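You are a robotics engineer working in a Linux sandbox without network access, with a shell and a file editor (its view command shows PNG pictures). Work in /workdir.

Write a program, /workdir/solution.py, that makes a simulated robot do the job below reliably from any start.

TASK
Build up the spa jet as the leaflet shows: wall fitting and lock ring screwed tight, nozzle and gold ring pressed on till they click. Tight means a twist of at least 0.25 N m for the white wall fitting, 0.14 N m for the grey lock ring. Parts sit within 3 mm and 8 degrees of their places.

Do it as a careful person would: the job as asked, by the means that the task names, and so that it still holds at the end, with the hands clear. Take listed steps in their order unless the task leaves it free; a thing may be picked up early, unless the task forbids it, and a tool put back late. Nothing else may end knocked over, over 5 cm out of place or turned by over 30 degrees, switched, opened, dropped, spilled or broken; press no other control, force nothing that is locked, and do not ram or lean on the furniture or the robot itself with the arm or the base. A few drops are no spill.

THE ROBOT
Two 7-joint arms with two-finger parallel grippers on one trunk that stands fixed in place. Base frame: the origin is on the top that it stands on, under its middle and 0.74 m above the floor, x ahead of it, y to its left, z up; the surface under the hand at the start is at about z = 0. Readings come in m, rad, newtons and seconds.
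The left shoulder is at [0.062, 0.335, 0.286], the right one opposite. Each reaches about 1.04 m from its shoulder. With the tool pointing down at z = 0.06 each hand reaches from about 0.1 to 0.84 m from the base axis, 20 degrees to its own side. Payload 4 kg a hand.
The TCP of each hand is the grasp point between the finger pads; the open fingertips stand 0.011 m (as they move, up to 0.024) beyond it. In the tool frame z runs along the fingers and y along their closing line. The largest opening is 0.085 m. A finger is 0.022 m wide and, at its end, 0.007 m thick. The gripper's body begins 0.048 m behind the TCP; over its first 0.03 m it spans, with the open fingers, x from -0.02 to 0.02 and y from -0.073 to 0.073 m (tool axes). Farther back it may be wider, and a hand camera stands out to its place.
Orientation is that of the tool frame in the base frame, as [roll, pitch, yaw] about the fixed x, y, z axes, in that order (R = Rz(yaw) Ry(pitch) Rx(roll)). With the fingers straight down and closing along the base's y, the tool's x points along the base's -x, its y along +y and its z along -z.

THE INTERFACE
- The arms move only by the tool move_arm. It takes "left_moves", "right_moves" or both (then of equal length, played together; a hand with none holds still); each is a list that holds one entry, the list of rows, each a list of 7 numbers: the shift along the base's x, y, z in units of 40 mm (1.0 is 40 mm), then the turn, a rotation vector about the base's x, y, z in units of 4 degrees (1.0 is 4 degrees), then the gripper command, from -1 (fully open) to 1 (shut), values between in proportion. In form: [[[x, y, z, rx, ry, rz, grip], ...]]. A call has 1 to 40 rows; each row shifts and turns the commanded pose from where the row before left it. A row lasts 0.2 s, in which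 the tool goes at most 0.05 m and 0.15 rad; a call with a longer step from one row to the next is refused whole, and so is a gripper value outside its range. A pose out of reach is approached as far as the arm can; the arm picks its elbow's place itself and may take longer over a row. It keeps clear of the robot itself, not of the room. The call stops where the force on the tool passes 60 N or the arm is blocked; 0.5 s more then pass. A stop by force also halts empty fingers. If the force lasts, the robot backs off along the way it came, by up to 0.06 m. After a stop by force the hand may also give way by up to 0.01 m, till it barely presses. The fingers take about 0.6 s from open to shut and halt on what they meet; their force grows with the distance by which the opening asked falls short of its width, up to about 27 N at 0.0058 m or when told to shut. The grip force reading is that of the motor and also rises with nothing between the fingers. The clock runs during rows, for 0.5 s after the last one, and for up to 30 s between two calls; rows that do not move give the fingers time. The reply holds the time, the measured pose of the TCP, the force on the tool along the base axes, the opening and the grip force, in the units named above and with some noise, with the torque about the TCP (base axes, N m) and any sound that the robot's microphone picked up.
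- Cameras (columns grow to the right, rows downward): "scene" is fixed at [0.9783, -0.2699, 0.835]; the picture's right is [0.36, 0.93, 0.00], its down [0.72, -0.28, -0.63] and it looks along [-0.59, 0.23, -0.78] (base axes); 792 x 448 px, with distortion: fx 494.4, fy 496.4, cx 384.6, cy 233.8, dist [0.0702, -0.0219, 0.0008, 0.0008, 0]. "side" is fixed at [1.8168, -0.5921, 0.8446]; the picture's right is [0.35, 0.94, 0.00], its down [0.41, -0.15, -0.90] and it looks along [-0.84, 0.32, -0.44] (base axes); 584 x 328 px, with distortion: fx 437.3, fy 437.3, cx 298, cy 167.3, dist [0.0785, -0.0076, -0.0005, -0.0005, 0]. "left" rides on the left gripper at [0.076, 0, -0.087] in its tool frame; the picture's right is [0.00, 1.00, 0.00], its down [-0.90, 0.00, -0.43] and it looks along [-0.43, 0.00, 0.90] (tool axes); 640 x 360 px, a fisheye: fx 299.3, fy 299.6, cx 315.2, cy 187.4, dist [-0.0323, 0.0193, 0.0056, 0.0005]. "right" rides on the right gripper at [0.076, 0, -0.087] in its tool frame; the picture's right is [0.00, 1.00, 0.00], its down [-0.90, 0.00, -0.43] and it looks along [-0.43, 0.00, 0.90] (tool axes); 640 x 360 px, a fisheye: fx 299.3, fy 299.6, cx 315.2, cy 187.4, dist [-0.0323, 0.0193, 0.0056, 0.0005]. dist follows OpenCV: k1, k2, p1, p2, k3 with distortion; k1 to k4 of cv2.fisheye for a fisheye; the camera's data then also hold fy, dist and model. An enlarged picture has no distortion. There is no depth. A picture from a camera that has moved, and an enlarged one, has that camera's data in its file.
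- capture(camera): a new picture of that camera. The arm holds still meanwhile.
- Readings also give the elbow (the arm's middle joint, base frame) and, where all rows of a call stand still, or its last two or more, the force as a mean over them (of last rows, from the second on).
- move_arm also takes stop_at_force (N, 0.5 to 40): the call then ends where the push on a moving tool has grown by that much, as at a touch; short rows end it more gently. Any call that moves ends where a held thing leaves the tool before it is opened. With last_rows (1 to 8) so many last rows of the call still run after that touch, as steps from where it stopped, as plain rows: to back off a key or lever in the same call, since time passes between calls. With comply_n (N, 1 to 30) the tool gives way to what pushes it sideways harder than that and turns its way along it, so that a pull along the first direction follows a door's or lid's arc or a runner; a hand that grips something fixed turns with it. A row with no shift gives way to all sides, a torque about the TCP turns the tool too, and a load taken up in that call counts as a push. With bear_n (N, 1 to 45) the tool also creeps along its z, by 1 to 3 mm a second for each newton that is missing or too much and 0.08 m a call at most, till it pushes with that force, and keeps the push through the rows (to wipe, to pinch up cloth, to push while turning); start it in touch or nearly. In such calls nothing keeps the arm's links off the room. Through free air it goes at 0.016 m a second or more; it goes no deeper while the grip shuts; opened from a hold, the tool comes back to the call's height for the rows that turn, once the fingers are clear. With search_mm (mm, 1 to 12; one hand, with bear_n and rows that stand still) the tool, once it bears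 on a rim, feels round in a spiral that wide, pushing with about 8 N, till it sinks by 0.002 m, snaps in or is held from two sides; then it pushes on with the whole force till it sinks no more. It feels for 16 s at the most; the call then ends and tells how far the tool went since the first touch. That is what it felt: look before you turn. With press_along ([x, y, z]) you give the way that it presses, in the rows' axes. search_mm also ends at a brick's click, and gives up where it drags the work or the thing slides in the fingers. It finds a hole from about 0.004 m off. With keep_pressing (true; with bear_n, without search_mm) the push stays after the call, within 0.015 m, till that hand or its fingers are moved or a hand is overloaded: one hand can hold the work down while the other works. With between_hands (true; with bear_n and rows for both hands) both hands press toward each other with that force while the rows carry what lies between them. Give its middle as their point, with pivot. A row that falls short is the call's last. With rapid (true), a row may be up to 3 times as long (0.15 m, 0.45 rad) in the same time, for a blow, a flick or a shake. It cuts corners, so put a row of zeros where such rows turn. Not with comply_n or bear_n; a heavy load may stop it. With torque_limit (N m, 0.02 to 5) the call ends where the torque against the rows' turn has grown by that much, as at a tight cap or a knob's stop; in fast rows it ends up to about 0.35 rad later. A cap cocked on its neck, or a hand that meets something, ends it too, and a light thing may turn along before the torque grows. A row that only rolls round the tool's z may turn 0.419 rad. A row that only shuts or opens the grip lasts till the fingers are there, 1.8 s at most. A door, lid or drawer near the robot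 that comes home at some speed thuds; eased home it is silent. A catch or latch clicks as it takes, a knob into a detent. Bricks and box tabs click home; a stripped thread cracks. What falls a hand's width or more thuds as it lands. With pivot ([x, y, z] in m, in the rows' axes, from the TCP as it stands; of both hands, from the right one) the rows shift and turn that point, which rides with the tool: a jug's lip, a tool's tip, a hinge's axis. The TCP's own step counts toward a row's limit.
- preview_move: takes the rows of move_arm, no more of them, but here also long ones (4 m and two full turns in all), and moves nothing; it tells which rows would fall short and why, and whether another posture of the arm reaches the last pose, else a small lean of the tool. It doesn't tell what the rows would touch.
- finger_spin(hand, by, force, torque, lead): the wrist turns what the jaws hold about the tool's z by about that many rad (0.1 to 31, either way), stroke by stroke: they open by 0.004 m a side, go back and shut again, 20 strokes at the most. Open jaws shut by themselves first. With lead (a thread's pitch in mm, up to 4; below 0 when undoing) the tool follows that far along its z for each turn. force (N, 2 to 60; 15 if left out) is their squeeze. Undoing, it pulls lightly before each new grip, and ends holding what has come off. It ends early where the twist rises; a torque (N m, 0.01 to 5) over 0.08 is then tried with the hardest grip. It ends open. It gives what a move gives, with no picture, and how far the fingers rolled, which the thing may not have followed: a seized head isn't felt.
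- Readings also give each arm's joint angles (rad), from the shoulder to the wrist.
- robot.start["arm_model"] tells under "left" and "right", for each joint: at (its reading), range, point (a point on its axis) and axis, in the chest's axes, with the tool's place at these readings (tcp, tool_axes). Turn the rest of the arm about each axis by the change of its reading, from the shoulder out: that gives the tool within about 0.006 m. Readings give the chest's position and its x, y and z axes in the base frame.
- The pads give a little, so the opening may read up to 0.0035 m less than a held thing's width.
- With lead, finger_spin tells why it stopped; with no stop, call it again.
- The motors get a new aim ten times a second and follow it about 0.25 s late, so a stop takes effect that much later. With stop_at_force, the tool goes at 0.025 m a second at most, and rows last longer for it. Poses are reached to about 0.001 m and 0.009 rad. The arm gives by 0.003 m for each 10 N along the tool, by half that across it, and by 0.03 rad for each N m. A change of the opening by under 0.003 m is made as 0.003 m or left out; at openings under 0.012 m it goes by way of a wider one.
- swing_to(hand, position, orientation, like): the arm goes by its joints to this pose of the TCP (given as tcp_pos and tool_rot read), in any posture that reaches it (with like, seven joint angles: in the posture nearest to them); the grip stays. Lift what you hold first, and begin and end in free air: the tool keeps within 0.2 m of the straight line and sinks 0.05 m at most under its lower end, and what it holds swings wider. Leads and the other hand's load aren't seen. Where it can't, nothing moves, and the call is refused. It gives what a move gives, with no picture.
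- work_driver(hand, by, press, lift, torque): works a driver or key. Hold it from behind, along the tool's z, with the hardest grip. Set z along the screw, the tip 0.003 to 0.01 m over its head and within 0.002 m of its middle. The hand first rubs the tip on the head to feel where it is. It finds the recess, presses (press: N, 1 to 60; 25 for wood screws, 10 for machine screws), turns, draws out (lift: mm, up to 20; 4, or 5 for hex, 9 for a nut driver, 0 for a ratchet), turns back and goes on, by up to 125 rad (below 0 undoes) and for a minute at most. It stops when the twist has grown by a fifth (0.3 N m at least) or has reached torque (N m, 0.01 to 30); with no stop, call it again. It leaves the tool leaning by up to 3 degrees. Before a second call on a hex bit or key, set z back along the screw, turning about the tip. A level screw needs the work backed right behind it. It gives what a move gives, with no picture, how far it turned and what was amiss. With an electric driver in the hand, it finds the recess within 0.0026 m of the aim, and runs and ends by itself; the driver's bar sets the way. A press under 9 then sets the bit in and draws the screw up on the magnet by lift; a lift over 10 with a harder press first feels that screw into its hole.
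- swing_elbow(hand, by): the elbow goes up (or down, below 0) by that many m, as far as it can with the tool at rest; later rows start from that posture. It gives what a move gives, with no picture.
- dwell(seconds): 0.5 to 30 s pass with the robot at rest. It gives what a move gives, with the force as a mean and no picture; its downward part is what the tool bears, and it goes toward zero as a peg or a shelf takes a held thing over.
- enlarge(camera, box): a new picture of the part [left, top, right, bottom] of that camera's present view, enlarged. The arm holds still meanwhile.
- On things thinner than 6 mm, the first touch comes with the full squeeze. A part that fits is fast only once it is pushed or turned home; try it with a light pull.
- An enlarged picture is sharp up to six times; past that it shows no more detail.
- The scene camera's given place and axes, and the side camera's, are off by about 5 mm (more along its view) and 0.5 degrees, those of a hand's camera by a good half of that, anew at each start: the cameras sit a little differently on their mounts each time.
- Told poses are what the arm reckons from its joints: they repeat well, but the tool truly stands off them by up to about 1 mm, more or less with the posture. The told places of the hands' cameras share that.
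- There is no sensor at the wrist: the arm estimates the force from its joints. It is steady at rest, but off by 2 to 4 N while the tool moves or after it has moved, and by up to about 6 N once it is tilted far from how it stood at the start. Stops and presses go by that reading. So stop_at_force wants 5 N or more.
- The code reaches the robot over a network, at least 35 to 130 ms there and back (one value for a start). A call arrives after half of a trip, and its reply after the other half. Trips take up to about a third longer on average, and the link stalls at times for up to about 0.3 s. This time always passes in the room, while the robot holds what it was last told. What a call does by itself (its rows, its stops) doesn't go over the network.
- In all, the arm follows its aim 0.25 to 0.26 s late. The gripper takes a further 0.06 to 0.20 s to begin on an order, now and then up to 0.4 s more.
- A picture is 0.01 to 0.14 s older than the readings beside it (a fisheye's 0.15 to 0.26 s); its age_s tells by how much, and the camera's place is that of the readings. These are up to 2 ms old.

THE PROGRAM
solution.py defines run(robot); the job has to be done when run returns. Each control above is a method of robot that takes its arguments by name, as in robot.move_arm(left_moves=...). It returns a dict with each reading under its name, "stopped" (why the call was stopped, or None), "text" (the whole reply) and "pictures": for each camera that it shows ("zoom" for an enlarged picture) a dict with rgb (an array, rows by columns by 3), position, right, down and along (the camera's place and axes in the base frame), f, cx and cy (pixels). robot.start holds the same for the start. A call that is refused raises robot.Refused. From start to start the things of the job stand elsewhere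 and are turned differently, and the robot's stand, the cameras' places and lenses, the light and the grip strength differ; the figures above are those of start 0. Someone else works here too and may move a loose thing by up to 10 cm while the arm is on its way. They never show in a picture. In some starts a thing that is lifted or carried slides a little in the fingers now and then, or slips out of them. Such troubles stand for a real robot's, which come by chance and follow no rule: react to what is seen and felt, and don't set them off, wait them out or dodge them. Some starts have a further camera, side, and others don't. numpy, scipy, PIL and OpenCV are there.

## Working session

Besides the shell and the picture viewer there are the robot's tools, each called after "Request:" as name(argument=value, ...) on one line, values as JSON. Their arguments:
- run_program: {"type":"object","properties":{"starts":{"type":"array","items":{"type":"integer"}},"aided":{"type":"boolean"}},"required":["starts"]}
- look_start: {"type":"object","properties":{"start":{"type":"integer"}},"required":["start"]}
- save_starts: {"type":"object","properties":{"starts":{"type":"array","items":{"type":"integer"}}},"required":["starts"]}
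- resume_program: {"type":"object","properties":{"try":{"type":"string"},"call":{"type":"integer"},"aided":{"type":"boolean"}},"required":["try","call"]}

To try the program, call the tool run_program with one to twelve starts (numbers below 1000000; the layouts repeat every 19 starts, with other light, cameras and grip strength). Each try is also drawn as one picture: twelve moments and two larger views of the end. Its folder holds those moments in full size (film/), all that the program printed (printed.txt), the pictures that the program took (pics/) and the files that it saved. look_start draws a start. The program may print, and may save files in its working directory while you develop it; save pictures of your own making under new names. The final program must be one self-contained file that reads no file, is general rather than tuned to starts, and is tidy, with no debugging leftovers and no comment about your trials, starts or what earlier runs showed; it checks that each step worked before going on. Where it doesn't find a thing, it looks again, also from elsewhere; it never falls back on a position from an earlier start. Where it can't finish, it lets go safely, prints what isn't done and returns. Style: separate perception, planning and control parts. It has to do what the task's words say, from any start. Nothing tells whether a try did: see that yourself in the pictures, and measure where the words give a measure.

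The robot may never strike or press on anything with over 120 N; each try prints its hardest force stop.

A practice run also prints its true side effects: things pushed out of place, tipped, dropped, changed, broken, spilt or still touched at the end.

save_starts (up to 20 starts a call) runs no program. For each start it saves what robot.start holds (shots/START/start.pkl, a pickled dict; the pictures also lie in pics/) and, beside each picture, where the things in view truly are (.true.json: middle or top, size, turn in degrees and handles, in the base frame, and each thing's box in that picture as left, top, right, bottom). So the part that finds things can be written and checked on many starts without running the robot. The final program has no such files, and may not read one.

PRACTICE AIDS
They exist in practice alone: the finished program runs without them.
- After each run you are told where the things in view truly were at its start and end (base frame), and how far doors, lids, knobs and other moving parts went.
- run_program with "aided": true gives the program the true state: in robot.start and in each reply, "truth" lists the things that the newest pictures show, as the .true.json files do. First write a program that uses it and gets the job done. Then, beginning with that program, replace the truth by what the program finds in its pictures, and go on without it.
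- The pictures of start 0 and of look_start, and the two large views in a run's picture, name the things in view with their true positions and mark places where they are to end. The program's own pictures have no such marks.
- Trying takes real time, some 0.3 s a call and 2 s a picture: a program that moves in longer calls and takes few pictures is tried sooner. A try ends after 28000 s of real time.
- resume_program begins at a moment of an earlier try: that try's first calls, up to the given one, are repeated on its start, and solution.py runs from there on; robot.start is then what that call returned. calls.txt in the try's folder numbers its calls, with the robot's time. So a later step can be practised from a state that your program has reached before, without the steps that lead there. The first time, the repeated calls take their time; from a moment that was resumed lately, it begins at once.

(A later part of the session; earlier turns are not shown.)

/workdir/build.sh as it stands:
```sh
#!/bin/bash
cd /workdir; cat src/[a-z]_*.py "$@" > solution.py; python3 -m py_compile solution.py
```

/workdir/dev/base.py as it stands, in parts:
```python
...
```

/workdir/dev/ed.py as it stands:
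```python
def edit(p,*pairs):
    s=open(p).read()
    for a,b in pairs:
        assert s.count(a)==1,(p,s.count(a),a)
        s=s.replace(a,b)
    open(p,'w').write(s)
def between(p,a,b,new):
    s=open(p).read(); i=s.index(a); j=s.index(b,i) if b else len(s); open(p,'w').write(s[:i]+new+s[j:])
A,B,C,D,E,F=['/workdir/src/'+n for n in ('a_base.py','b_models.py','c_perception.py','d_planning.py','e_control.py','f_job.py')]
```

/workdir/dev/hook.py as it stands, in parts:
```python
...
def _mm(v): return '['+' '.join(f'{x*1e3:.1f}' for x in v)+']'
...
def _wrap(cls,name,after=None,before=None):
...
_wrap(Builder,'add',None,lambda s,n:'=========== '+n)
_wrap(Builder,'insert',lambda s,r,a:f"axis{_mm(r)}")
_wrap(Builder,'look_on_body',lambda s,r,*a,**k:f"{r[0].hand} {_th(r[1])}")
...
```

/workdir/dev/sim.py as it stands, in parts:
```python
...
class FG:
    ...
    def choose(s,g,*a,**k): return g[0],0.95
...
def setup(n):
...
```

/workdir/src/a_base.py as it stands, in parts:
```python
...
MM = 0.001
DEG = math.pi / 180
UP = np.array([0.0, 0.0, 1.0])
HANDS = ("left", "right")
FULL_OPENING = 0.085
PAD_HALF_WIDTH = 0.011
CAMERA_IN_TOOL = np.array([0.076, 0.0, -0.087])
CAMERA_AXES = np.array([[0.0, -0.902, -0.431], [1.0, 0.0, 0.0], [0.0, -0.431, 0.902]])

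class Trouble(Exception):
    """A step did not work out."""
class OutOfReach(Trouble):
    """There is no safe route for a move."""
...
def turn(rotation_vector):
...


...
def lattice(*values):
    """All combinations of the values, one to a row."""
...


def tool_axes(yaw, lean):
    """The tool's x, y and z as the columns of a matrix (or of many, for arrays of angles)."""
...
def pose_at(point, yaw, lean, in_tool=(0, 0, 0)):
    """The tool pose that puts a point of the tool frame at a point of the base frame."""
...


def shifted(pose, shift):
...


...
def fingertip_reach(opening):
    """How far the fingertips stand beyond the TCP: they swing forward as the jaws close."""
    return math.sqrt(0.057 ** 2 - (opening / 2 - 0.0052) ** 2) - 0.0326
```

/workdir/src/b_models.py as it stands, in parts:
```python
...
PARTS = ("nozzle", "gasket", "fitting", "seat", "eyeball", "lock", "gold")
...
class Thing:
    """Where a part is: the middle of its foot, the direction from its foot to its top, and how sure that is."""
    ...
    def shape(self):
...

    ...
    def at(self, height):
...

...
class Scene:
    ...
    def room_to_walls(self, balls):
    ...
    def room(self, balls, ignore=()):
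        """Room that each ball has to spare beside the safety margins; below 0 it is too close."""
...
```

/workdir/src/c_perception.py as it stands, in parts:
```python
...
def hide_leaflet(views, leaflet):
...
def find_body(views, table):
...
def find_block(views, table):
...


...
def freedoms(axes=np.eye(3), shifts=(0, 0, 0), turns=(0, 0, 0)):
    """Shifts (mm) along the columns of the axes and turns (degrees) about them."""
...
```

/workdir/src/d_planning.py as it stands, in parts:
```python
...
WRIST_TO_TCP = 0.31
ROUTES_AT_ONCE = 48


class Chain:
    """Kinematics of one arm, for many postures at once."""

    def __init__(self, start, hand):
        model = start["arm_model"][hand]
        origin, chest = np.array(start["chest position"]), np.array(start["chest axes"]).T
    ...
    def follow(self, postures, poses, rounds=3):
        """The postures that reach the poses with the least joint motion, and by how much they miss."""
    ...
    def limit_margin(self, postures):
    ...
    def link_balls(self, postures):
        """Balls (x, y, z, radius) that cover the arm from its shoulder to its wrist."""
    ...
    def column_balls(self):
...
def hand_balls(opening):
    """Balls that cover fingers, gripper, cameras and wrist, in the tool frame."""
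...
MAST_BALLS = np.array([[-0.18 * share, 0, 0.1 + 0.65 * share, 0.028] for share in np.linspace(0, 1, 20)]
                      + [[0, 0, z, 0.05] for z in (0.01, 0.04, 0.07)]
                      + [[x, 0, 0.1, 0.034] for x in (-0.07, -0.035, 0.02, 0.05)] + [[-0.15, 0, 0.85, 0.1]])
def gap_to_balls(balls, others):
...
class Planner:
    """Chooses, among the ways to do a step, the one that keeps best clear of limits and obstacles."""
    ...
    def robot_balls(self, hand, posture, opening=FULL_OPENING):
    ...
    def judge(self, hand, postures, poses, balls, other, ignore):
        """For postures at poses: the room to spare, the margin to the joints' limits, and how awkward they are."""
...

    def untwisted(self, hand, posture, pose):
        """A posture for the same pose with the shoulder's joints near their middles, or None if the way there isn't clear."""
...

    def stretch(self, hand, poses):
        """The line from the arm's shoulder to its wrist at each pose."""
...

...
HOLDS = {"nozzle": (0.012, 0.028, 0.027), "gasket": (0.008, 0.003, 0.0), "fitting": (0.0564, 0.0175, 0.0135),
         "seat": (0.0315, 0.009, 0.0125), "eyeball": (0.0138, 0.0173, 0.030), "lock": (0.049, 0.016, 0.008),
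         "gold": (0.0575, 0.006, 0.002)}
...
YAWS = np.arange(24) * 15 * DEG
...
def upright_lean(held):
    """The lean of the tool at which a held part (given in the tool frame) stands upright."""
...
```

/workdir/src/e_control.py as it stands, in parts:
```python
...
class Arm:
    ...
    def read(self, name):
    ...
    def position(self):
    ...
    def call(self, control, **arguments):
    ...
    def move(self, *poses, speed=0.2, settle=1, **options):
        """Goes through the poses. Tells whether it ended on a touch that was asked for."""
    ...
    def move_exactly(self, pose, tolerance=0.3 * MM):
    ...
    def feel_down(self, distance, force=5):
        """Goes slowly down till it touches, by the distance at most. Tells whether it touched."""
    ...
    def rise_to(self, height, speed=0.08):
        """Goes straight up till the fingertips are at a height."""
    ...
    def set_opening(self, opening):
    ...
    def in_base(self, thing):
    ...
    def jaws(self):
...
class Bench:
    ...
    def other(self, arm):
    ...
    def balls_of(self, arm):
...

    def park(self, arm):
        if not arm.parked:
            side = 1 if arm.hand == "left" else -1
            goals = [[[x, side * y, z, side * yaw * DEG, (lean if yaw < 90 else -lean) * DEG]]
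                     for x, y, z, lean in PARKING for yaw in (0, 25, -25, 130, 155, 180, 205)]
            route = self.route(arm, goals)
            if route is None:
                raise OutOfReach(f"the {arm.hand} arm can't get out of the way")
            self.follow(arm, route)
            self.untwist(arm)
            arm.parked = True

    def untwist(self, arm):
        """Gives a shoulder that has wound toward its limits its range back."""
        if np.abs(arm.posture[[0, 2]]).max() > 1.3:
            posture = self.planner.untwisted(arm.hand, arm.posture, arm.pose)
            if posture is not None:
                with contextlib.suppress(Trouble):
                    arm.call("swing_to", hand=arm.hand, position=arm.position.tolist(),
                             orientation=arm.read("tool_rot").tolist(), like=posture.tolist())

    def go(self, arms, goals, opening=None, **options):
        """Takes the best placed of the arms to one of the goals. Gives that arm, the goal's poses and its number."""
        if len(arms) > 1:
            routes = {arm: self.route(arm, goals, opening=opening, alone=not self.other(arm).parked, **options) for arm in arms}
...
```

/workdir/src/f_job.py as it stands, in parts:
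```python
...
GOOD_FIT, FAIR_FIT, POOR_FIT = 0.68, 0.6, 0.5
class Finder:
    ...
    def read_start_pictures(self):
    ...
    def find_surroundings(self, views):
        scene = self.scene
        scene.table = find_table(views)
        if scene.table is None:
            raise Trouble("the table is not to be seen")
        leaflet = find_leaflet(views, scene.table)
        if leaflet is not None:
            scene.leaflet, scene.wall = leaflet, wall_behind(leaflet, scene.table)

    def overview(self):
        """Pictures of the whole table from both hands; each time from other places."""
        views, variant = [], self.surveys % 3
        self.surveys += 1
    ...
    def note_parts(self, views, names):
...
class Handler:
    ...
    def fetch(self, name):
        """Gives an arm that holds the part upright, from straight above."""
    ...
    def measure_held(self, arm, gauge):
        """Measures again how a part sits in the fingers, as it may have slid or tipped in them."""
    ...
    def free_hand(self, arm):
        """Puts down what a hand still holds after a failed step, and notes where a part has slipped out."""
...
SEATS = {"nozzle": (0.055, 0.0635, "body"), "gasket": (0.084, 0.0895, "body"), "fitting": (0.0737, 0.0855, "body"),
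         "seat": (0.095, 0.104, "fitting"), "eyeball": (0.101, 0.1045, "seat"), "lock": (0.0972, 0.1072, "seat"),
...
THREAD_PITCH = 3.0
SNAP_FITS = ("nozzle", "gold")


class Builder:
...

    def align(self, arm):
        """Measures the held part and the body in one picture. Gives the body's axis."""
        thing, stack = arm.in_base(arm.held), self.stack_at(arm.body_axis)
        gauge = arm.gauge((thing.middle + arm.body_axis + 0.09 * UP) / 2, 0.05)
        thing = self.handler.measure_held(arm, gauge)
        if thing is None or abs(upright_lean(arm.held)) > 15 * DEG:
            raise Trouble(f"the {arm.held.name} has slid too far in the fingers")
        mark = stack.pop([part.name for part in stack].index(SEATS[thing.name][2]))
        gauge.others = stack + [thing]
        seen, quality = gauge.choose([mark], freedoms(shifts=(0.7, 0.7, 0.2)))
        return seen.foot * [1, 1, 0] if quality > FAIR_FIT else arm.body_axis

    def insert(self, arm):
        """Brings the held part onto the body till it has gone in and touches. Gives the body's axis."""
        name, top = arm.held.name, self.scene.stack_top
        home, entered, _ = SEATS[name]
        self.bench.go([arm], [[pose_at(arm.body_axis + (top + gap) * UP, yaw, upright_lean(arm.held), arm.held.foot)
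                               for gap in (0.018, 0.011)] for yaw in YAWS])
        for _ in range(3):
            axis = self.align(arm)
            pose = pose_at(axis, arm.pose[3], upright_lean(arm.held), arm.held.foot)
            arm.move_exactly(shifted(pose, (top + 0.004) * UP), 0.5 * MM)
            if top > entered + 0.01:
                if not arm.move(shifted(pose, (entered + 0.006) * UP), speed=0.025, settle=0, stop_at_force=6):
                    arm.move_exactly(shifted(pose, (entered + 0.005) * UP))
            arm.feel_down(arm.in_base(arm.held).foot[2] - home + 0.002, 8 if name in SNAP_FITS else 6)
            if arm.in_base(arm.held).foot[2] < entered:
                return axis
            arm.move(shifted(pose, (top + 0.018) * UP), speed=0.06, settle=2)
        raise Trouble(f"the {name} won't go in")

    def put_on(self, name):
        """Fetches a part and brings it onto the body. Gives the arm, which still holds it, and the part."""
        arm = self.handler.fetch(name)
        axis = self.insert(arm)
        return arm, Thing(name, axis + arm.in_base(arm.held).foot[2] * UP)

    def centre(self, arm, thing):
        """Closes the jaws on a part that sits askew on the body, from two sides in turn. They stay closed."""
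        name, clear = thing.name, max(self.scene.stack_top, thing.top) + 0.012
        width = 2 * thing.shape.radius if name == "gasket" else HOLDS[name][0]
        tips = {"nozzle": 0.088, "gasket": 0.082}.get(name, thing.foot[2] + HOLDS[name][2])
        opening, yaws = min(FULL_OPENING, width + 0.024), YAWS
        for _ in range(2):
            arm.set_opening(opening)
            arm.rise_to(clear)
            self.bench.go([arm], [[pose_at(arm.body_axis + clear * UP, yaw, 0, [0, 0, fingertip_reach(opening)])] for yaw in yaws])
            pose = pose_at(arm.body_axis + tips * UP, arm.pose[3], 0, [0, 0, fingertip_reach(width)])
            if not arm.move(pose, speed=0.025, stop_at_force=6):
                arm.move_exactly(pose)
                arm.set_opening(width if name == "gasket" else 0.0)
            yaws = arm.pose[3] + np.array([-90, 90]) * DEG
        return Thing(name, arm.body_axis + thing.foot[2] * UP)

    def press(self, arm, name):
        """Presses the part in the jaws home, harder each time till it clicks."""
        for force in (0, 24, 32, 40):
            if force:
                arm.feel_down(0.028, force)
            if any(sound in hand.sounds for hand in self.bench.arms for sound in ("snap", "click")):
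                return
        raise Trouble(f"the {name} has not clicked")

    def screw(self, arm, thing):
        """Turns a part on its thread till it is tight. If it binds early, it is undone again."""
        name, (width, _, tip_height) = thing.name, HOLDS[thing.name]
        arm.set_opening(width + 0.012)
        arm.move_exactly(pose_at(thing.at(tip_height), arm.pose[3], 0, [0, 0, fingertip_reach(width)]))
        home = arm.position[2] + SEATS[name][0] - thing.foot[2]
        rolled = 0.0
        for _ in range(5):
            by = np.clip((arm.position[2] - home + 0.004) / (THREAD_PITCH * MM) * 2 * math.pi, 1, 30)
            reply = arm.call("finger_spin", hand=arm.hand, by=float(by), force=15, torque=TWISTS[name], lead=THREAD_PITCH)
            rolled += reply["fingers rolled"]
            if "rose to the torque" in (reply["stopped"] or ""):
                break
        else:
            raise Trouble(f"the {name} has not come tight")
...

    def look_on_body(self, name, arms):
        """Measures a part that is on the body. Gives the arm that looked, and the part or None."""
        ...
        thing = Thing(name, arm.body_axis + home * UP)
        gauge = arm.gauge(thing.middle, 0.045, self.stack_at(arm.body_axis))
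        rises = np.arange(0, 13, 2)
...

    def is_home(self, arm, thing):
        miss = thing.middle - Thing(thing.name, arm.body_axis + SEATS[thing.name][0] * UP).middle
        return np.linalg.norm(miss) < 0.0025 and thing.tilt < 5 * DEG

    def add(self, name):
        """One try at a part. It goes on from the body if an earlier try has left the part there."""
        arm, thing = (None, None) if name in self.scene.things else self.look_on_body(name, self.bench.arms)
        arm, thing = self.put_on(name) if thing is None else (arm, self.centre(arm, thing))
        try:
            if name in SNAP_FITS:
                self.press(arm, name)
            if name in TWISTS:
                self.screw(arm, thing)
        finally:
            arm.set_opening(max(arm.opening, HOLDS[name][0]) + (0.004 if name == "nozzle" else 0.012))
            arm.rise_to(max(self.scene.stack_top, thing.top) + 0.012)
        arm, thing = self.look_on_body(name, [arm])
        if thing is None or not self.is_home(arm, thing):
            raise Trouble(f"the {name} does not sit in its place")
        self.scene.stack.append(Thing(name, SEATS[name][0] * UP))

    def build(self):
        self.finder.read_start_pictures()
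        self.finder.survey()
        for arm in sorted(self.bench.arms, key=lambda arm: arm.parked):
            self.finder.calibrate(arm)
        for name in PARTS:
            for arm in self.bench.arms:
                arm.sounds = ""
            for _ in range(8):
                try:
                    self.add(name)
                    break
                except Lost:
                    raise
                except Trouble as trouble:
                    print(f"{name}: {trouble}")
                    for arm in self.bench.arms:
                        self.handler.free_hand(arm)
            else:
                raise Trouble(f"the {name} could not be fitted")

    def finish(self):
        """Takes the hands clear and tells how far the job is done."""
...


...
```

View /workdir/v/a.png

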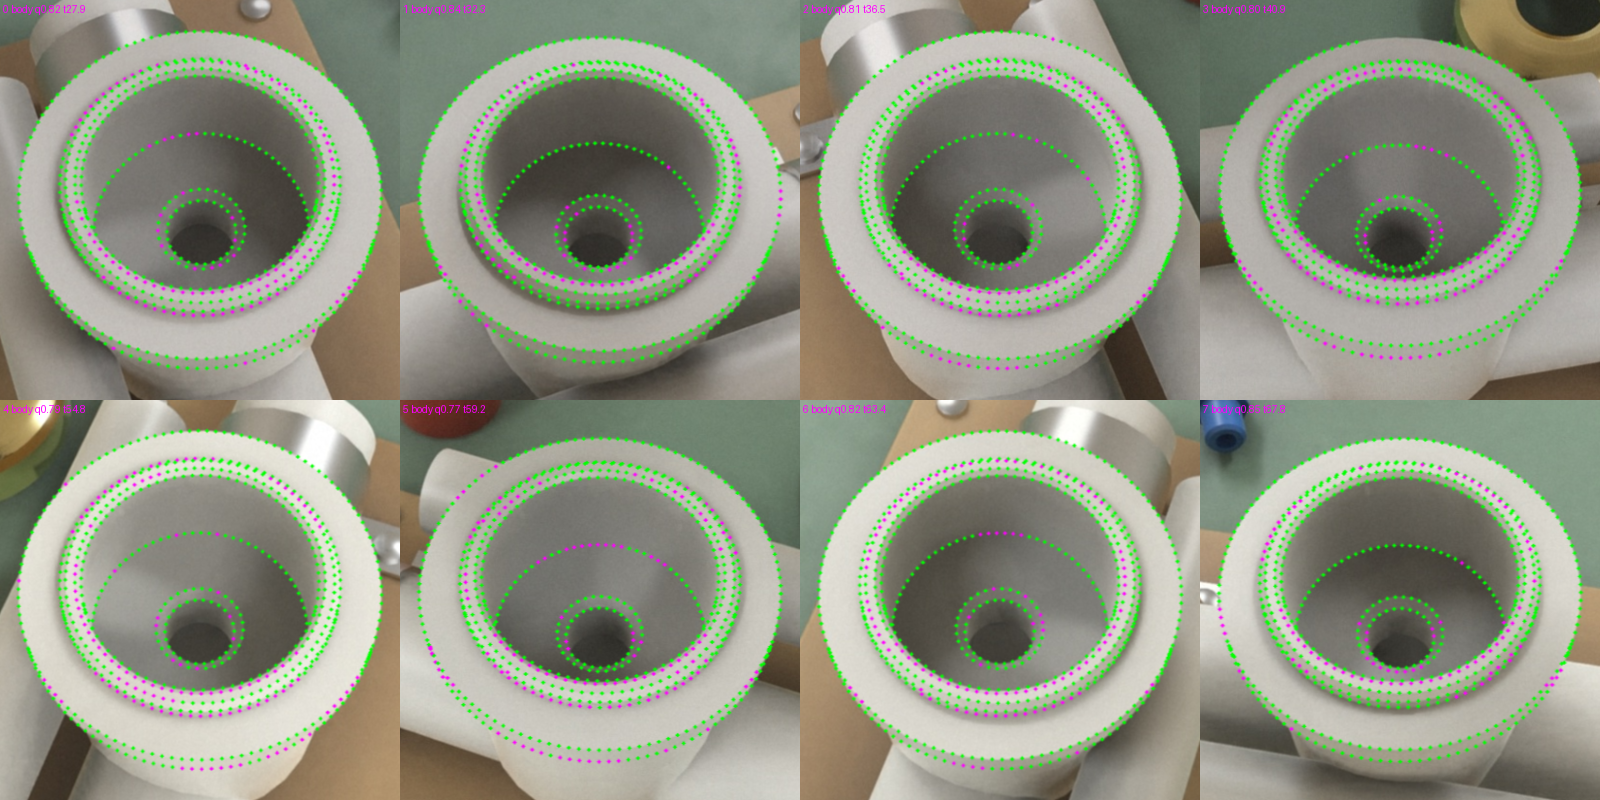

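```bash
cd /workdir && sed -n 25,75p runs/026_start11/log.txt | cut -c1-170; head -c 1500 runs/026_start11/calls.txt
```

```text
 136.2 #72   feel_down touch=False foot[598.6 -16.3 57.5]
 136.2 #72   insert axis[599.3 -15.6 0.0]
 139.9 #73      move_arm {'stop_at_force': 24} p [598.5 -15.6 102.6] F [-0.7, -0.4, 2.9] w 0.0115 touch {'heard': 'snap'}
 139.9 #73   feel_down touch=True foot[599.4 -16.1 49.8]
 145.6 #78    choose7 g19/21 nozzle foot[598.1 -15.4 53.4] tilt2.9 err[-1.1 0.3 -1.6] ttilt1 q0.61 moved [-1.2 0.3 -1.6]
 145.6 #78    measure g19/22 nozzle foot[597.8 -14.9 56.4] tilt1.2 err[-2.5 1.1 1.4] ttilt1 q0.88
 145.6 #78   look_on_body right nozzle foot[597.8 -14.9 56.4] tilt1.2 err[-2.5 1.1 1.4] ttilt1
 145.6 #78 add =========== gasket
 150.2 #79   hover right [261.8 -64.6] 0.075 yaw-30 lean-0
 150.2 #81    measure g20/23 gasket foot[261.3 -63.8 6.6] tilt0.0 err[-1.7 -0.8 -1.9] ttilt0 q0.93
 150.2 #81    measure g20/24 gasket foot[262.7 -64.8 0.4] tilt0.0 err[-0.3 -1.8 -8.1] ttilt0 q0.59
 154.7 #84    measure g21/25 gasket foot[261.6 -64.0 6.3] tilt0.0 err[-1.4 -1.0 -2.2] ttilt0 q0.94
 158.4 #87   feel_down touch=False tips7.2
 158.4 #88    measure g22/26 gasket foot[261.3 -63.9 6.4] tilt0.0 err[-0.7 -0.9 -1.1] ttilt0 q0.97
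 160.2 #91    measure g23/27 gasket foot[262.3 -64.5 6.7] tilt0.9 err[-0.7 -0.5 -1.8] ttilt1 q0.98
 161.7 #92   pick right yaw0 lean0 w8.5 held[-0.3 -24.7 24.7] lean_up0.4
 165.8 #94    choose1 g24/28 gasket foot[600.0 -15.7 107.0] tilt0.8 err[-1.0 0.3 -1.5] ttilt1 q0.89 moved [-0.2 0.0 -0.0]
 165.8 #94    choose1 g24/29 body foot[599.7 -15.7 -0.2] tilt0.0 q0.40 moved [0.4 -0.1 -0.2]
 171.2 #98   feel_down touch=True foot[599.0 -15.3 85.4]
 171.2 #98   insert axis[599.3 -15.6 0.0]
 176.6 #103    choose7 g25/30 gasket foot[599.4 -15.7 85.1] tilt1.4 err[-0.7 -0.7 0.6] ttilt0 q0.57 moved [0.1 -0.0 1.1]
 176.6 #103    measure g25/31 gasket foot[598.8 -14.7 81.8] tilt0.2 err[-1.2 0.3 -2.7] ttilt0 q0.90
 176.6 #103   look_on_body right gasket foot[598.8 -14.7 81.8] tilt0.2 err[-1.2 0.3 -2.7] ttilt0
 176.6 #103 add =========== fitting
 181.0 #104   hover right [475.9 -178.9] 0.075 yaw-0 lean0
 181.0 #106    measure g26/32 fitting foot[478.1 -175.6 -0.9] tilt0.0 err[-1.9 0.4 -1.4] ttilt0 q0.76
 181.0 #106    measure g26/33 fitting foot[476.0 -175.6 -1.3] tilt5.8 err[-2.2 0.4 -1.9] ttilt0 q0.62
 192.2 #109    measure g27/34 fitting foot[478.2 -175.6 -1.4] tilt0.0 err[-1.8 0.4 -1.9] ttilt0 q0.83
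 195.4 #112    measure g28/35 fitting foot[479.0 -175.6 -1.5] tilt0.0 err[-1.0 0.4 -2.0] ttilt0 q0.75
 197.9 #115    measure g29/36 fitting foot[478.6 -175.5 -1.4] tilt0.4 err[-1.5 -0.4 -1.9] ttilt0 q0.76
 199.8 #116   pick right yaw0 lean0 w56.9 held[-0.5 0.3 33.7] lean_up-0.1
 203.1 #118    choose1 g30/37 fitting foot[599.2 -15.6 106.8] tilt0.6 err[-0.9 0.3 -1.7] ttilt0 q0.78 moved [0.1 -0.0 0.2]
 203.1 #118    choose1 g30/38 body foot[599.6 -15.1 0.1] tilt0.0 q0.47 moved [0.3 0.5 0.1]
 207.1 #120   feel_down touch=True foot[599.4 -15.9 81.6]
 207.1 #120   insert axis[599.3 -15.6 0.0]
 276.9 #126      finger_spin {'by': 24.98, 'torque': 0.34} p [598.9 -16.3 106.9] F [0.1, 0.8, 0.9] w 0.0713  {'fingers rolled': 17.977, 'strokes': 6}
 299.7 #127      finger_spin {'by': 9.9, 'torque': 0.34} p [599.3 -15.9 107.3] F [0.4, -0.2, -0.1] w 0.0707 the twist at the wrist rose to the torque asked for {'fingers 
 304.6 #132    choose7 g31/39 fitting foot[598.6 -16.2 72.3] tilt0.1 err[-1.4 -0.2 -1.2] ttilt0 q0.88 moved [-0.7 -0.5 -1.4]
 304.6 #132   look_on_body right fitting foot[598.6 -16.2 72.3] tilt0.1 err[-1.4 -0.2 -1.2] ttilt0
 304.6 #132 add =========== seat
 308.5 #134   hover right [518.8 74.5] 0.075 yaw-120 lean-0
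 308.5 #136    measure g32/40 seat foot[517.9 75.9 -1.5] tilt0.0 err[-1.1 -0.1 -1.5] ttilt0 q0.97
 312.0 #139    measure g33/41 seat foot[517.9 75.9 -2.1] tilt0.0 err[-1.1 -0.1 -2.1] ttilt0 q0.98
 314.6 #142    measure g34/42 seat foot[517.4 75.9 -2.6] tilt0.0 err[-1.6 -0.1 -2.6] ttilt0 q0.99
 316.6 #145    measure g35/43 seat foot[517.1 75.8 -2.6] tilt0.3 err[-1.8 -1.2 -2.6] ttilt0 q0.99
 318.2 #146   pick right yaw240 lean0 w30.8 held[-0.5 -0.6 37.5] lean_up0.2
 321.3 #148    choose1 g36/44 seat foot[599.4 -15.4 126.0] tilt0.4 err[-1.6 -0.4 -3.0] ttilt0 q0.98 moved [0.2 0.0 0.1]
 321.3 #148    choose1 g36/45 fitting foot[599.1 -15.8 73.3] tilt0.0 err[-0.9 0.2 -0.2] ttilt0 q0.72 moved [-0.2 -0.1 -0.4]
 325.7 #150   feel_down touch=False foot[599.0 -16.1 93.9]
 325.7 #150   insert axis[599.1 -15.8 0.0]
 331.3 #155    choose7 g37/46 seat foot[598.6 -15.9 92.4] tilt0.0 err[-1.4 0.1 -2.6] ttilt0 q0.98 moved [-0.7 -0.2 -2.6]
1 3.9 s move_arm
2 6.4 s move_arm
3 6.4 s capture
4 9.5 s move_arm
5 9.6 s capture
6 13.2 s move_arm
7 16.9 s move_arm
8 17.0 s capture
9 20.8 s move_arm
10 20.8 s capture
11 20.9 s capture
12 27.9 s move_arm
13 27.9 s enlarge
14 32.3 s move_arm
15 32.3 s enlarge
16 36.5 s move_arm
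17 36.5 s enlarge
18 40.9 s move_arm
19 40.9 s enlarge
20 46.1 s move_arm
21 50.0 s swing_to
22 54.8 s move_arm
23 54.8 s enlarge
24 59.2 s move_arm
25 59.2 s enlarge
26 63.4 s move_arm
27 63.4 s enlarge
28 67.8 s move_arm
29 67.9 s enlarge
30 73.5 s move_arm
31 78.2 s move_arm
32 78.2 s capture
33 78.3 s enlarge
34 82.2 s move_arm
35 85.8 s move_arm
36 85.8 s enlarge
37 87.8 s move_arm
38 88.7 s move_arm
39 88.8 s enlarge
40 89.8 s move_arm
41 90.5 s move_arm
42 90.6 s enlarge
43 92.3 s move_arm
44 100.8 s move_arm
45 100.9 s enlarge
46 102.1 s move_arm
47 104.6 s move_arm
48 105.8 s move_arm
49 107.3 s move_arm
50 109.1 s move_arm
51 111.8 s move_arm
52 111.8 s capture
53 112.0 s enlarge
54 114.0 s move_arm
55 115.8 s move_arm
56 115.8 s enlarge
57 117.6 s move_arm
58 118.6 s move_arm
59 118.6 s enlarge
60 119.8 s move_arm
61 120.5 s move_arm
62 120.6 s enlarge
63 122.2 s move_arm
64 126.6 s move_arm
65 126.7 s enlarge
66 128.4 s move_arm
67 129.9 s move_arm
68 130.8 s move_arm
69 131.8 s move_arm
70 132.7 s move_arm
71 133.7 s move_arm
72 136.2 s move_arm
73 139.9 s move_arm
74 141.0 s move_arm
75 142.4 s move_arm
76 144.0 s move_arm
77 145.6 s move_arm
78 145.7 s enlarge
79 150.2 s move_arm
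80 
```

```bash
cd /workdir && ls runs/026_start5 runs/026_start5/pics | head -20; grep -E 'survey|hover|pick|set_down' runs/026_start5/log.txt | head -12 | cut -c1-250; python3 -c "
import json;d=json.load(open('/workdir/runs/026_start5/pics/'+sorted(f for f in __import__('os').listdir('/workdir/runs/026_start5/pics') if f.endswith('json'))[-1]));print(d)" | cut -c1-600
```

```text
runs/026_start5:
calls.txt
film
film.png
fits.pkl
g
log.txt
pics
printed.txt
solution.py

runs/026_start5/pics:
000_left.json
000_left.png
000_right.json
000_right.png
000_scene.json
000_scene.png
000_side.json
000_side.png
  20.0 #11   survey body[ 0.602 -0.016  0.015] seat[658.7 -132.8] nozzle[529.4 61.8] gold[935.0 -146.2] gasket[270.8 35.5] fitting[281.4 137.6] lock[795.7 -62.4] eyeball[423.5 -135.0]
  67.6 #29   hover left [529.4 61.8] 0.075 yaw-90 lean-0
  80.7 #41   pick left yaw187 lean-15 w12.5 held[-31.4 0.3 12.9] lean_up-104.6
  91.1 #47   set_down [275.9 -121.6 61.6] yaw-150 lean-15
  94.5 #49   hover left [270.2 -125.1] 0.075 yaw-150 lean-0
 106.2 #61   pick left yaw210 lean38 w11.7 held[-16.3 -0.1 36.3] lean_up-53.1
 118.6 #67   set_down [277.4 -98.5 84.4] yaw75 lean-50
 123.2 #69   hover left [269.9 -125.4] 0.075 yaw60 lean-0
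 134.0 #81   pick left yaw60 lean0 w12.5 held[0.4 0.1 51.3] lean_up-0.3
 140.3 #84   hover left [400.4 -83.0] 0.075 yaw60 lean0
 142.4 #86   hover left [358.5 -95.4] 0.075 yaw60 lean-0
 152.7 #98   pick left yaw60 lean0 w12.5 held[0.2 0.3 51.6] lean_up-0.2
{'position': [0.2442, 0.0736, 0.1868], 'right': [-0.8694, 0.494, 0.0048], 'down': [0.4478, 0.784, 0.43], 'along': [0.2087, 0.376, -0.9028], 'f': 974.5, 'cx': 350.8, 'cy': 340.3, 'age_s': 0.189}
```

View /workdir/runs/026_start5/film.png

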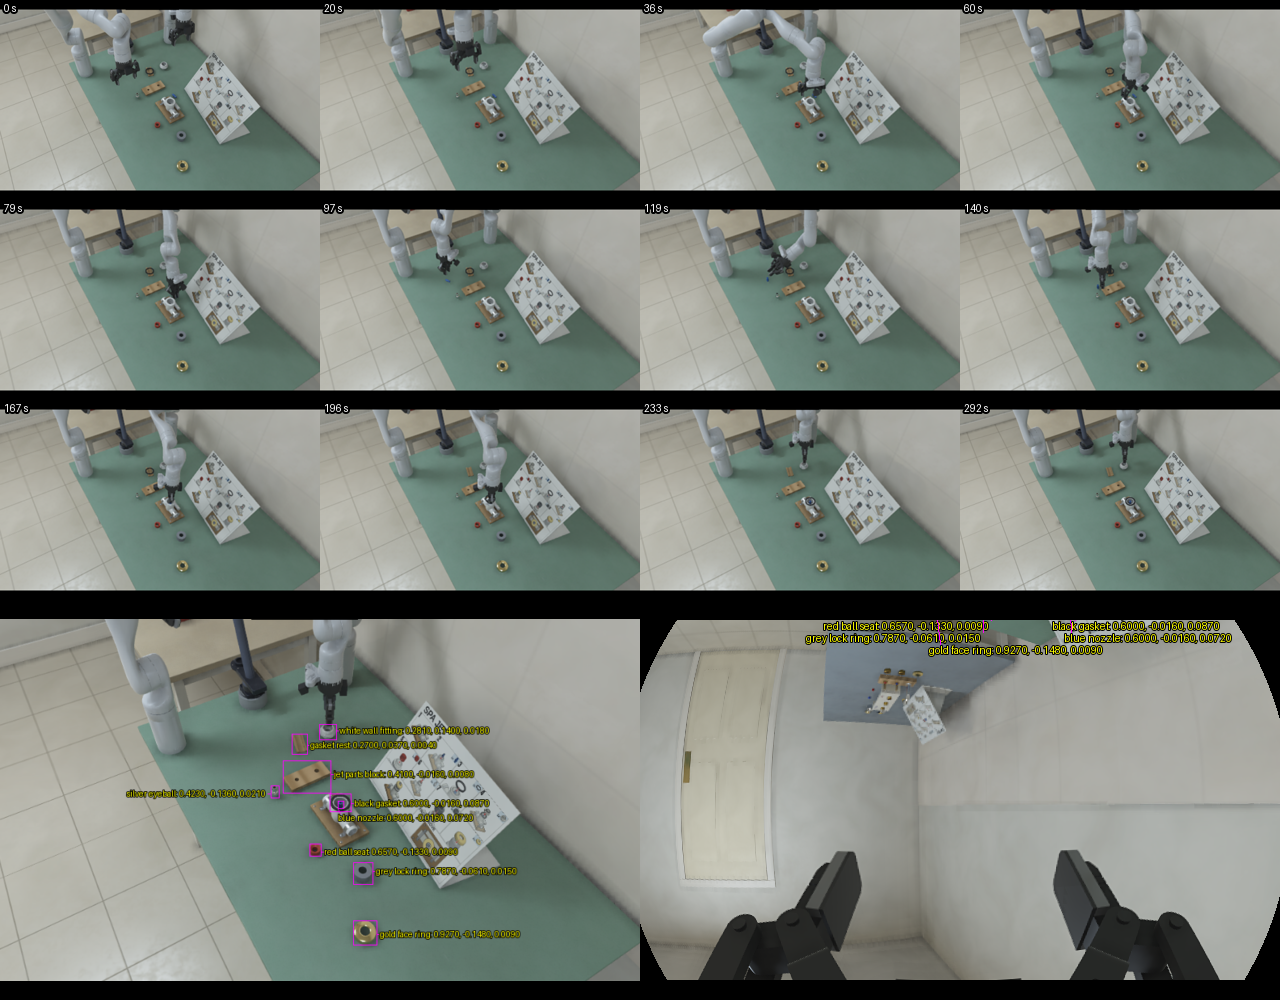

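```bash
cd /workdir && cat > dev/e10.py <<'EOF'

def run(robot):
    for h in HANDS: print(robot.start[h+'_joint angles'],robot.start[h+'_tcp_pos'],robot.start[h+'_tool_rot'])
EOF
./build.sh dev/e10.py
```

```text
(no output)
```

Request:
resume_program(try="026_start5", call=138)

```text
start 5: the program ran to its end; ended at 210 s after 0 calls; force stops 0; side effects: none; picture: runs/027_start5/film.png
truly, at the start (base frame, m): black gasket middle [0.27, 0.037, 0.011], turned -17.0 degrees; red ball seat middle [0.657, -0.133, 0.009], turned 99.0 degrees; silver eyeball middle [0.423, -0.136, 0.021], turned -21.0 degrees; blue nozzle middle [0.529, 0.064, 0.009], turned 8.0 degrees; white wall fitting middle [0.281, 0.14, 0.018], turned 102.0 degrees; grey lock ring middle [0.787, -0.061, 0.015], turned -165.0 degrees; gold face ring middle [0.927, -0.148, 0.009], turned 70.0 degrees; jet parts block middle [0.41, -0.016, 0.008], turned 0.0 degrees; gasket rest middle [0.27, 0.037, 0.004], turned -17.0 degrees; spa jet leaflet middle [0.73, 0.218, 0.133], turned -8.0 degrees
truly, at the end (base frame, m): black gasket middle [0.6, -0.016, 0.087], turned -16.0 degrees; red ball seat middle [0.657, -0.133, 0.009], turned 99.0 degrees; silver eyeball middle [0.423, -0.136, 0.021], turned -21.0 degrees; blue nozzle middle [0.6, -0.016, 0.072], turned 28.0 degrees; white wall fitting middle [0.281, 0.14, 0.018], turned 102.0 degrees; grey lock ring middle [0.787, -0.061, 0.015], turned -165.0 degrees; gold face ring middle [0.927, -0.148, 0.009], turned 70.0 degrees; gasket rest middle [0.27, 0.037, 0.004], turned -17.0 degrees; jet parts block middle [0.41, -0.016, 0.008], turned 0.0 degrees
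[1.328, 0.403, 0.794, 2.318, 2.616, -0.593, -1.178] [0.2806, 0.1379, 0.0998] [-3.136, -0.002, -2.093]
[0.14, -0.157, 0.403, 1.223, -0.649, 1.161, -2.445] [0.5196, -0.2997, 0.7204] [-3.138, 1.136, -2.704]
```

```bash
cd /workdir && cat > /tmp/e.py <<'EOF'
exec(open('/workdir/dev/ed.py').read())
between(D,'    def untwisted(','    def stretch(','''    def swings(self, hand, posture, poses, other):
        """Plain postures at the poses that the joints can go straight to, nearest first, each with its pose."""
        chain, poses = self.chains[hand], np.repeat(poses, len(PLAIN_POSTURES), axis=0)
        ends, misses = chain.follow(np.resize(PLAIN_POSTURES, (len(poses), 7)), poses, 12)
        for index in np.abs(ends - posture).sum(1).argsort():
            if misses[index] < 0.002 and not is_wound(ends[index]) and chain.limit_margin(ends[index]) > 0.3:
                balls = np.vstack([self.robot_balls(hand, step)[len(chain.column_balls()):]
                                   for step in np.linspace(posture, ends[index], 24)[1:]])
                if min(self.scene.room(balls).min(), (balls[:, 2] - balls[:, 3]).min(),
                       gap_to_balls(balls, np.vstack([MAST_BALLS, other])).min()) > 0.02:
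                    yield ends[index], poses[index]

''')
edit(D,('''ROUTES_AT_ONCE = 48
''','''ROUTES_AT_ONCE = 48
PLAIN_POSTURES = np.array([[0, 0, 0, 1.3, 0, 1.3, roll] for roll in (2.4, -0.7)])


def is_wound(posture):
    """Whether shoulder or wrist has turned over, which leaves the arm little of its range."""
    return np.abs(posture[[0, 2, 4]]).max() > 1.6 or posture[5] < 0
'''))
between(E,'    def park(self, arm):','    def go(self','''    def park(self, arm):
        """Takes an arm out of the way, and leaves it in a plain posture."""
        if arm.parked:
            return
        side = 1 if arm.hand == "left" else -1
        poses = np.array([[x, side * y, z, side * yaw * DEG, (lean if yaw < 90 else -lean) * DEG]
                          for x, y, z, lean in PARKING for yaw in (0, 25, -25, 130, 155, 180, 205)])
        route = self.route(arm, poses[:, None])
        if route is not None:
            self.follow(arm, route)
        if (route is None or is_wound(arm.posture)) and not self.swing(arm, poses) and route is None:
            raise OutOfReach(f"the {arm.hand} arm can't get out of the way")
        arm.parked = True

    def swing(self, arm, poses):
        """Takes an arm by its joints into a plain posture at one of the poses. Tells whether it got there."""
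        for posture, pose in self.planner.swings(arm.hand, arm.posture, poses, self.balls_of(self.other(arm))):
            orientation = Rotation.from_matrix(tool_axes(*pose[3:])).as_euler("xyz")
            with contextlib.suppress(Trouble):
                return not arm.call("swing_to", hand=arm.hand, position=pose[:3].tolist(),
                                    orientation=orientation.tolist(), like=posture.tolist())["stopped"]
        return False

''')
between(F,'    def align(self, arm):','    def centre(','''    def align(self, arm):
        """Measures the held part and the body in one picture, so that the arm's own errors cancel."""
        thing, stack = arm.in_base(arm.held), self.stack_at(arm.body_axis)
        gauge = arm.gauge((thing.middle + arm.body_axis + 0.09 * UP) / 2, 0.05)
        thing = self.handler.measure_held(arm, gauge)
        if thing is None or abs(upright_lean(arm.held)) > 15 * DEG:
            raise Trouble(f"the {arm.held.name} has slid too far in the fingers")
        mark = stack.pop([part.name for part in stack].index(SEATS[thing.name][2]))
        gauge.others = stack + [thing]
        shifts = np.vstack([np.zeros(3), lattice([-1, 1], [-1, 1], [-1.5, 1.5])])
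        seen, quality = gauge.choose([mark.shifted(shift * MM) for shift in shifts], freedoms(shifts=(0.7, 0.7, 0.7)),
                                     0.03 * shifts.any(axis=1))
        if quality > FAIR_FIT:
            arm.body_axis = arm.body_axis + seen.foot - mark.foot

    def insert(self, arm):
        """Brings the held part onto the body till it has gone in and touches. Gives the part as it then stands."""
        name, top = arm.held.name, self.scene.stack_top
        home, entered, _ = SEATS[name]

        def foot_at(height, yaw):
            return pose_at(arm.body_axis + height * UP, yaw, upright_lean(arm.held), arm.held.foot)

        def foot_height():
            return arm.in_base(arm.held).foot[2] - arm.body_axis[2]

        self.bench.go([arm], [[foot_at(top + gap, yaw) for gap in (0.018, 0.011)] for yaw in YAWS])
        yaw = arm.pose[3]
        for _ in range(3):
            self.align(arm)
            arm.move_exactly(foot_at(top + 0.004, yaw), 0.5 * MM)
            if top > entered + 0.01 and not arm.move(foot_at(entered + 0.006, yaw), speed=0.025, settle=0, stop_at_force=6):
                arm.move_exactly(foot_at(entered + 0.005, yaw))
            arm.feel_down(foot_height() - home + 0.002, 8 if name in SNAP_FITS else 6)
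            if foot_height() < entered:
                return Thing(name, arm.body_axis + max(foot_height(), home) * UP)
            arm.move(foot_at(top + 0.018, yaw), speed=0.06, settle=2)
        raise Trouble(f"the {name} won't go in")

''')
between(F,'    def centre(','    def look_on_body(','''    def centre(self, arm, thing):
        """Closes the jaws on a part that sits askew on the body, from two sides in turn. They stay closed."""
        name, clear = thing.name, max(self.scene.stack_top, thing.top) + 0.012
        thing = Thing(name, np.append(arm.body_axis[:2], thing.foot[2]))
        width = 2 * thing.shape.radius if name == "gasket" else HOLDS[name][0]
        tips = arm.body_axis + CENTRING_HEIGHTS[name] * UP if name in CENTRING_HEIGHTS else thing.at(HOLDS[name][2])
        opening, yaws = min(FULL_OPENING, width + 0.024), YAWS
        for _ in range(2):
            arm.set_opening(opening)
            arm.rise_to(clear)
            self.bench.go([arm], [[tips_at(arm.body_axis + clear * UP, yaw, opening)] for yaw in yaws])
            pose = tips_at(tips, arm.pose[3], width)
            if not arm.move(pose, speed=0.025, stop_at_force=6):
                arm.move_exactly(pose)
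                arm.set_opening(width if name == "gasket" else 0.0)
            yaws = arm.pose[3] + np.array([-90, 90]) * DEG
        return thing

    def let_go(self, arm, thing):
        """Opens the jaws round a part on the body and rises clear of it."""
        if arm.tip_height < thing.top - 0.004:
            arm.set_opening(max(arm.opening, HOLDS[thing.name][0]) + (0.004 if thing.name == "nozzle" else 0.012))
        arm.rise_to(max(self.scene.stack_top, thing.top) + 0.012)

    def has_clicked(self):
        return any(sound in arm.sounds for arm in self.bench.arms for sound in ("snap", "click"))

    def push(self, arm, forces):
        for force in forces:
            if not self.has_clicked():
                arm.feel_down(0.01 + force * ARM_GIVE, force)

    def press(self, arm, thing):
        """Presses a part home till it clicks: with the fingertips on its top, but the slim nozzle first in the jaws."""
        if thing.name == "nozzle":
            self.push(arm, (24, 32))
        if not self.has_clicked():
            self.let_go(arm, thing)
            opening = SNAP_FITS[thing.name]
            arm.set_opening(opening)
            arm.move_exactly(tips_at(thing.at(thing.shape.height + 0.003), arm.pose[3], opening), 0.5 * MM)
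            self.push(arm, (32, 40))
            arm.rise_to(thing.top + 0.003)
        if not self.has_clicked():
            raise Trouble(f"the {thing.name} has not clicked")

    def screw(self, arm, thing, back_first):
        """Turns a part on its thread till it is tight. One that may have bound is first turned back."""
        name, (width, _, tip_height) = thing.name, HOLDS[thing.name]
        arm.set_opening(width + 0.012)
        arm.move_exactly(tips_at(thing.at(tip_height), arm.pose[3], width))
        home = arm.position[2] + arm.body_axis[2] + SEATS[name][0] - thing.foot[2]
        if back_first:
            arm.call("finger_spin", hand=arm.hand, by=-8.0, force=30, lead=-THREAD_PITCH)
        for _ in range(5):
            by = np.clip((arm.position[2] - home + 0.004) / (THREAD_PITCH * MM) * 2 * math.pi, 1, 30)
            reply = arm.call("finger_spin", hand=arm.hand, by=float(by), force=15, torque=TWISTS[name], lead=THREAD_PITCH)
            if "rose to the torque" in (reply["stopped"] or ""):
                return
        raise Trouble(f"the {name} has not come tight")

''')
between(F,'    def is_home(','    def build(','''    def is_home(self, arm, thing):
        miss = thing.middle - Thing(thing.name, arm.body_axis + SEATS[thing.name][0] * UP).middle
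        return (math.hypot(*miss[:2]) < 0.0025 and -0.004 < miss[2] < 0.0028
                and thing.tilt < min(6 * DEG, 0.0015 / thing.shape.radius))

    def add(self, name):
        """One try at a part. It goes on from the body if an earlier try has left the part there."""
        arm, left_there = (None, None) if name in self.scene.things else self.look_on_body(name, self.bench.arms)
        arm = arm if left_there else self.handler.fetch(name)
        thing = self.centre(arm, left_there) if left_there else self.insert(arm)
        try:
            if name in SNAP_FITS:
                self.press(arm, thing)
            if name in TWISTS:
                self.screw(arm, thing, back_first=left_there and not self.is_home(arm, left_there))
        finally:
            self.let_go(arm, thing)
        arm, thing = self.look_on_body(name, [arm])
        if thing is None or not self.is_home(arm, thing):
            raise Trouble(f"the {name} does not sit in its place")
        self.scene.stack.append(Thing(name, SEATS[name][0] * UP))

    def persist(self, step, *arguments):
        """Tries a step till it works, each time with empty hands and with arms that have their range."""
        trouble = None
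        for _ in range(TRIES):
            try:
                for arm in self.bench.arms:
                    if is_wound(arm.posture) or isinstance(trouble, OutOfReach):
                        with contextlib.suppress(OutOfReach):
                            self.bench.park(arm)
                return step(*arguments)
            except Lost:
                raise
            except Trouble as setback:
                trouble = setback
                print(f"Setback: {trouble}")
                for arm in self.bench.arms:
                    self.handler.free_hand(arm)
        raise trouble

    def straighten_eyeball(self):
        """The eyeball swivels in its seat, so the later parts may have tipped it."""
        arm, eyeball = self.look_on_body("eyeball", self.bench.arms)
        if eyeball is not None and eyeball.tilt > 5.5 * DEG:
            self.let_go(arm, self.centre(arm, eyeball))
            raise Trouble("the eyeball stood askew")

''')
between(F,'    def build(','    def finish(','''    def build(self):
        self.finder.read_start_pictures()
        self.persist(self.finder.survey)
        for arm in sorted(self.bench.arms, key=lambda arm: arm.parked):
            self.persist(self.finder.calibrate, arm)
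        for name in PARTS:
            for arm in self.bench.arms:
                arm.sounds = ""
            self.persist(self.add, name)
        self.persist(self.straighten_eyeball)

''')
edit(F,('''SNAP_FITS = ("nozzle", "gold")
''','''# The parts that snap in, and the opening at which the fingertips stand on their tops.
SNAP_FITS = {"nozzle": 0.0, "gold": 0.036}
CENTRING_HEIGHTS = {"nozzle": 0.088, "gasket": 0.082, "eyeball": 0.1355}
TRIES = 8
'''),
('''gauge = arm.gauge(thing.middle, 0.045, self.stack_at(arm.body_axis))''','''gauge = arm.gauge(thing.middle, 0.045, [part for part in self.stack_at(arm.body_axis) if part.name != name])'''),
('''        scene = self.scene
        for _ in range(3):
            views = self.overview()
            self.find_surroundings(views)
            if scene.leaflet is not None:
                hide_leaflet(views, scene.leaflet)
            scene.body, scene.block = find_body(views, scene.table), find_block(views, scene.table)
            if scene.body is not None:
                return self.note_parts(views, PARTS)
        raise Trouble("the jet body is not to be found")
''','''        scene, views = self.scene, self.overview()
        self.find_surroundings(views)
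        if scene.leaflet is not None:
            hide_leaflet(views, scene.leaflet)
        scene.body, scene.block = find_body(views, scene.table), find_block(views, scene.table)
        if scene.body is None:
            raise Trouble("the jet body is not to be seen")
        self.note_parts(views, PARTS)
'''))
edit(A,('''    return math.sqrt(0.057 ** 2 - (opening / 2 - 0.0052) ** 2) - 0.0326
''','''    return math.sqrt(0.057 ** 2 - (opening / 2 - 0.0052) ** 2) - 0.0326


def tips_at(point, yaw, opening):
    """The pose, pointing straight down, with a point midway between the fingertips."""
    return pose_at(point, yaw, 0, [0, 0, fingertip_reach(opening)])
'''),('PAD_HALF_WIDTH = 0.011\n','PAD_HALF_WIDTH = 0.011\nARM_GIVE = 0.0003  # along the tool, for each newton\n'))
edit('/workdir/dev/hook.py',('''_wrap(Builder,'insert',lambda s,r,a:f"axis{_mm(r)}")''','''_wrap(Builder,'insert',lambda s,r,a:f"axis{_mm(a.body_axis)} q{np.round(a.posture,1)}")
_wrap(Bench,'swing',lambda s,r,a,p:f"{a.hand} {r} {np.round(a.posture,1)}",lambda s,a,p:f"{a.hand} {np.round(a.posture,1)}")
_b0=Planner.best_route
def _best(self,*a):
    r=_b0(self,*a)
    if r is None and len(a[4])>len(hand_balls(0.05)): _S['n']+=1; pickle.dump((a,{k:v for k,v in vars(self.scene).items() if k not in('things','stack')},[(t.name,t.foot,t.axis,t.doubt) for t in self.scene.things.values()],[(t.name,t.foot) for t in self.scene.stack]),open(f"noroute{_S['n']}.pkl",'wb'))
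    return r
Planner.best_route=_best'''))
EOF
python3 /tmp/e.py && cat > /tmp/t.py <<'EOF'
import sys; sys.argv=['x']
exec(open('/workdir/dev/sim.py').read().split("if __name__")[0])
np.set_printoptions(precision=2,suppress=True,linewidth=200)
B=setup(5); b=B.bench; f=b.robot; f.q['left']=np.array([1.328, 0.403, 0.794, 2.318, 2.616, -0.593, -1.178]); L=b.arms[0]; L.readings.update(f.rd()); L.parked=False
print(L.pose); P=b.planner
balls=hand_balls(0.085); print(P.judge('left',L.posture[None],L.pose[None],balls,b.balls_of(b.arms[1]),()))
q=L.posture
for dz in np.arange(-0.08,0.3,0.02):
    p=shifted(L.pose,dz*UP); q=P.chains['left'].follow(q[None],p[None],8)[0][0]; print(round(dz,2),q,np.round(P.judge('left',q[None],p[None],balls,b.balls_of(b.arms[1]),()),3).T, P.scene.room_to_walls(P.chains['left'].link_balls(q)).min())
t=time.time(); b.park(L); print(L.pose,L.posture,time.time()-t)
EOF
OMP_NUM_THREADS=1 python3 /tmp/t.py
```

```text
[ 0.28  0.14  0.1   1.05 -0.  ]
(array([0.05]), array([0.21]), array([0.41]))
-0.08 [ 1.05  0.61  0.45  2.37  2.23 -0.33 -0.84] [[0.01 0.16 1.06]] 0.07522700014974369
-0.06 [ 1.13  0.56  0.56  2.37  2.33 -0.4  -0.92] [[0.01 0.16 0.91]] 0.07467538623075497
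-0.04 [ 1.21  0.51  0.66  2.35  2.42 -0.48 -1.  ] [[0.02 0.18 0.52]] 0.07346649054352898
-0.02 [ 1.28  0.46  0.75  2.34  2.51 -0.54 -1.08] [[0.03 0.2  0.46]] 0.0717577539036705
0.0 [ 1.35  0.41  0.82  2.31  2.6  -0.61 -1.16] [[0.05 0.22 0.4 ]] 0.06964164837477298
0.02 [ 1.41  0.36  0.89  2.29  2.68 -0.67 -1.23] [[0.07 0.24 0.32]] 0.06717963037690737
0.04 [ 1.47  0.31  0.95  2.26  2.76 -0.73 -1.31] [[0.06 0.27 0.24]] 0.06441689648225384
0.06 [ 1.53  0.26  0.99  2.23  2.83 -0.79 -1.38] [[0.06 0.22 0.39]] 0.06139069469557472
0.08 [ 1.59  0.21  1.03  2.19  2.91 -0.86 -1.46] [[0.06 0.15 0.6 ]] 0.05813844318732074
0.1 [ 1.64  0.15  1.06  2.15  2.97 -0.92 -1.54] [[0.06 0.08 0.81]] 0.0547113359009042
0.12 [ 1.69  0.1   1.07  2.11  3.04 -0.98 -1.61] [[0.05 0.02 1.  ]] 0.05119848433381484
0.14 [ 1.73  0.04  1.08  2.07  3.09 -1.05 -1.68] [[ 0.05 -0.04  1.22]] 0.04775327010331547
0.16 [ 1.76 -0.    1.06  2.02  3.14 -1.12 -1.74] [[ 0.04 -0.09  1.43]] 0.04458028118655859
0.18 [ 1.78 -0.04  1.04  1.98  3.18 -1.19 -1.8 ] [[ 0.03 -0.13  1.8 ]] 0.03170543055141582
0.2 [ 1.79 -0.08  1.02  1.92  3.21 -1.26 -1.84] [[ 0.02 -0.15  2.15]] 0.018206081694840268
0.22 [ 1.79 -0.1   1.    1.87  3.23 -1.33 -1.87] [[ 0.01 -0.17  2.42]] 0.007889685823577228
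0.24 [ 1.8  -0.12  0.98  1.82  3.24 -1.39 -1.89] [[ 0.   -0.19  2.6 ]] 0.0004288087784717204
0.26 [ 1.8  -0.13  0.97  1.76  3.25 -1.46 -1.9 ] [[-0.   -0.2   2.73]] -0.004495265970636056
0.28 [ 1.8  -0.14  0.96  1.7   3.25 -1.52 -1.91] [[-0.01 -0.2   2.79]] -0.007129816240582135
[ 0.55  0.36  0.68 -2.71 -1.4 ] [-0.13 -0.2  -0.41  1.63  1.12  0.77 -1.22] 0.3461294174194336
```

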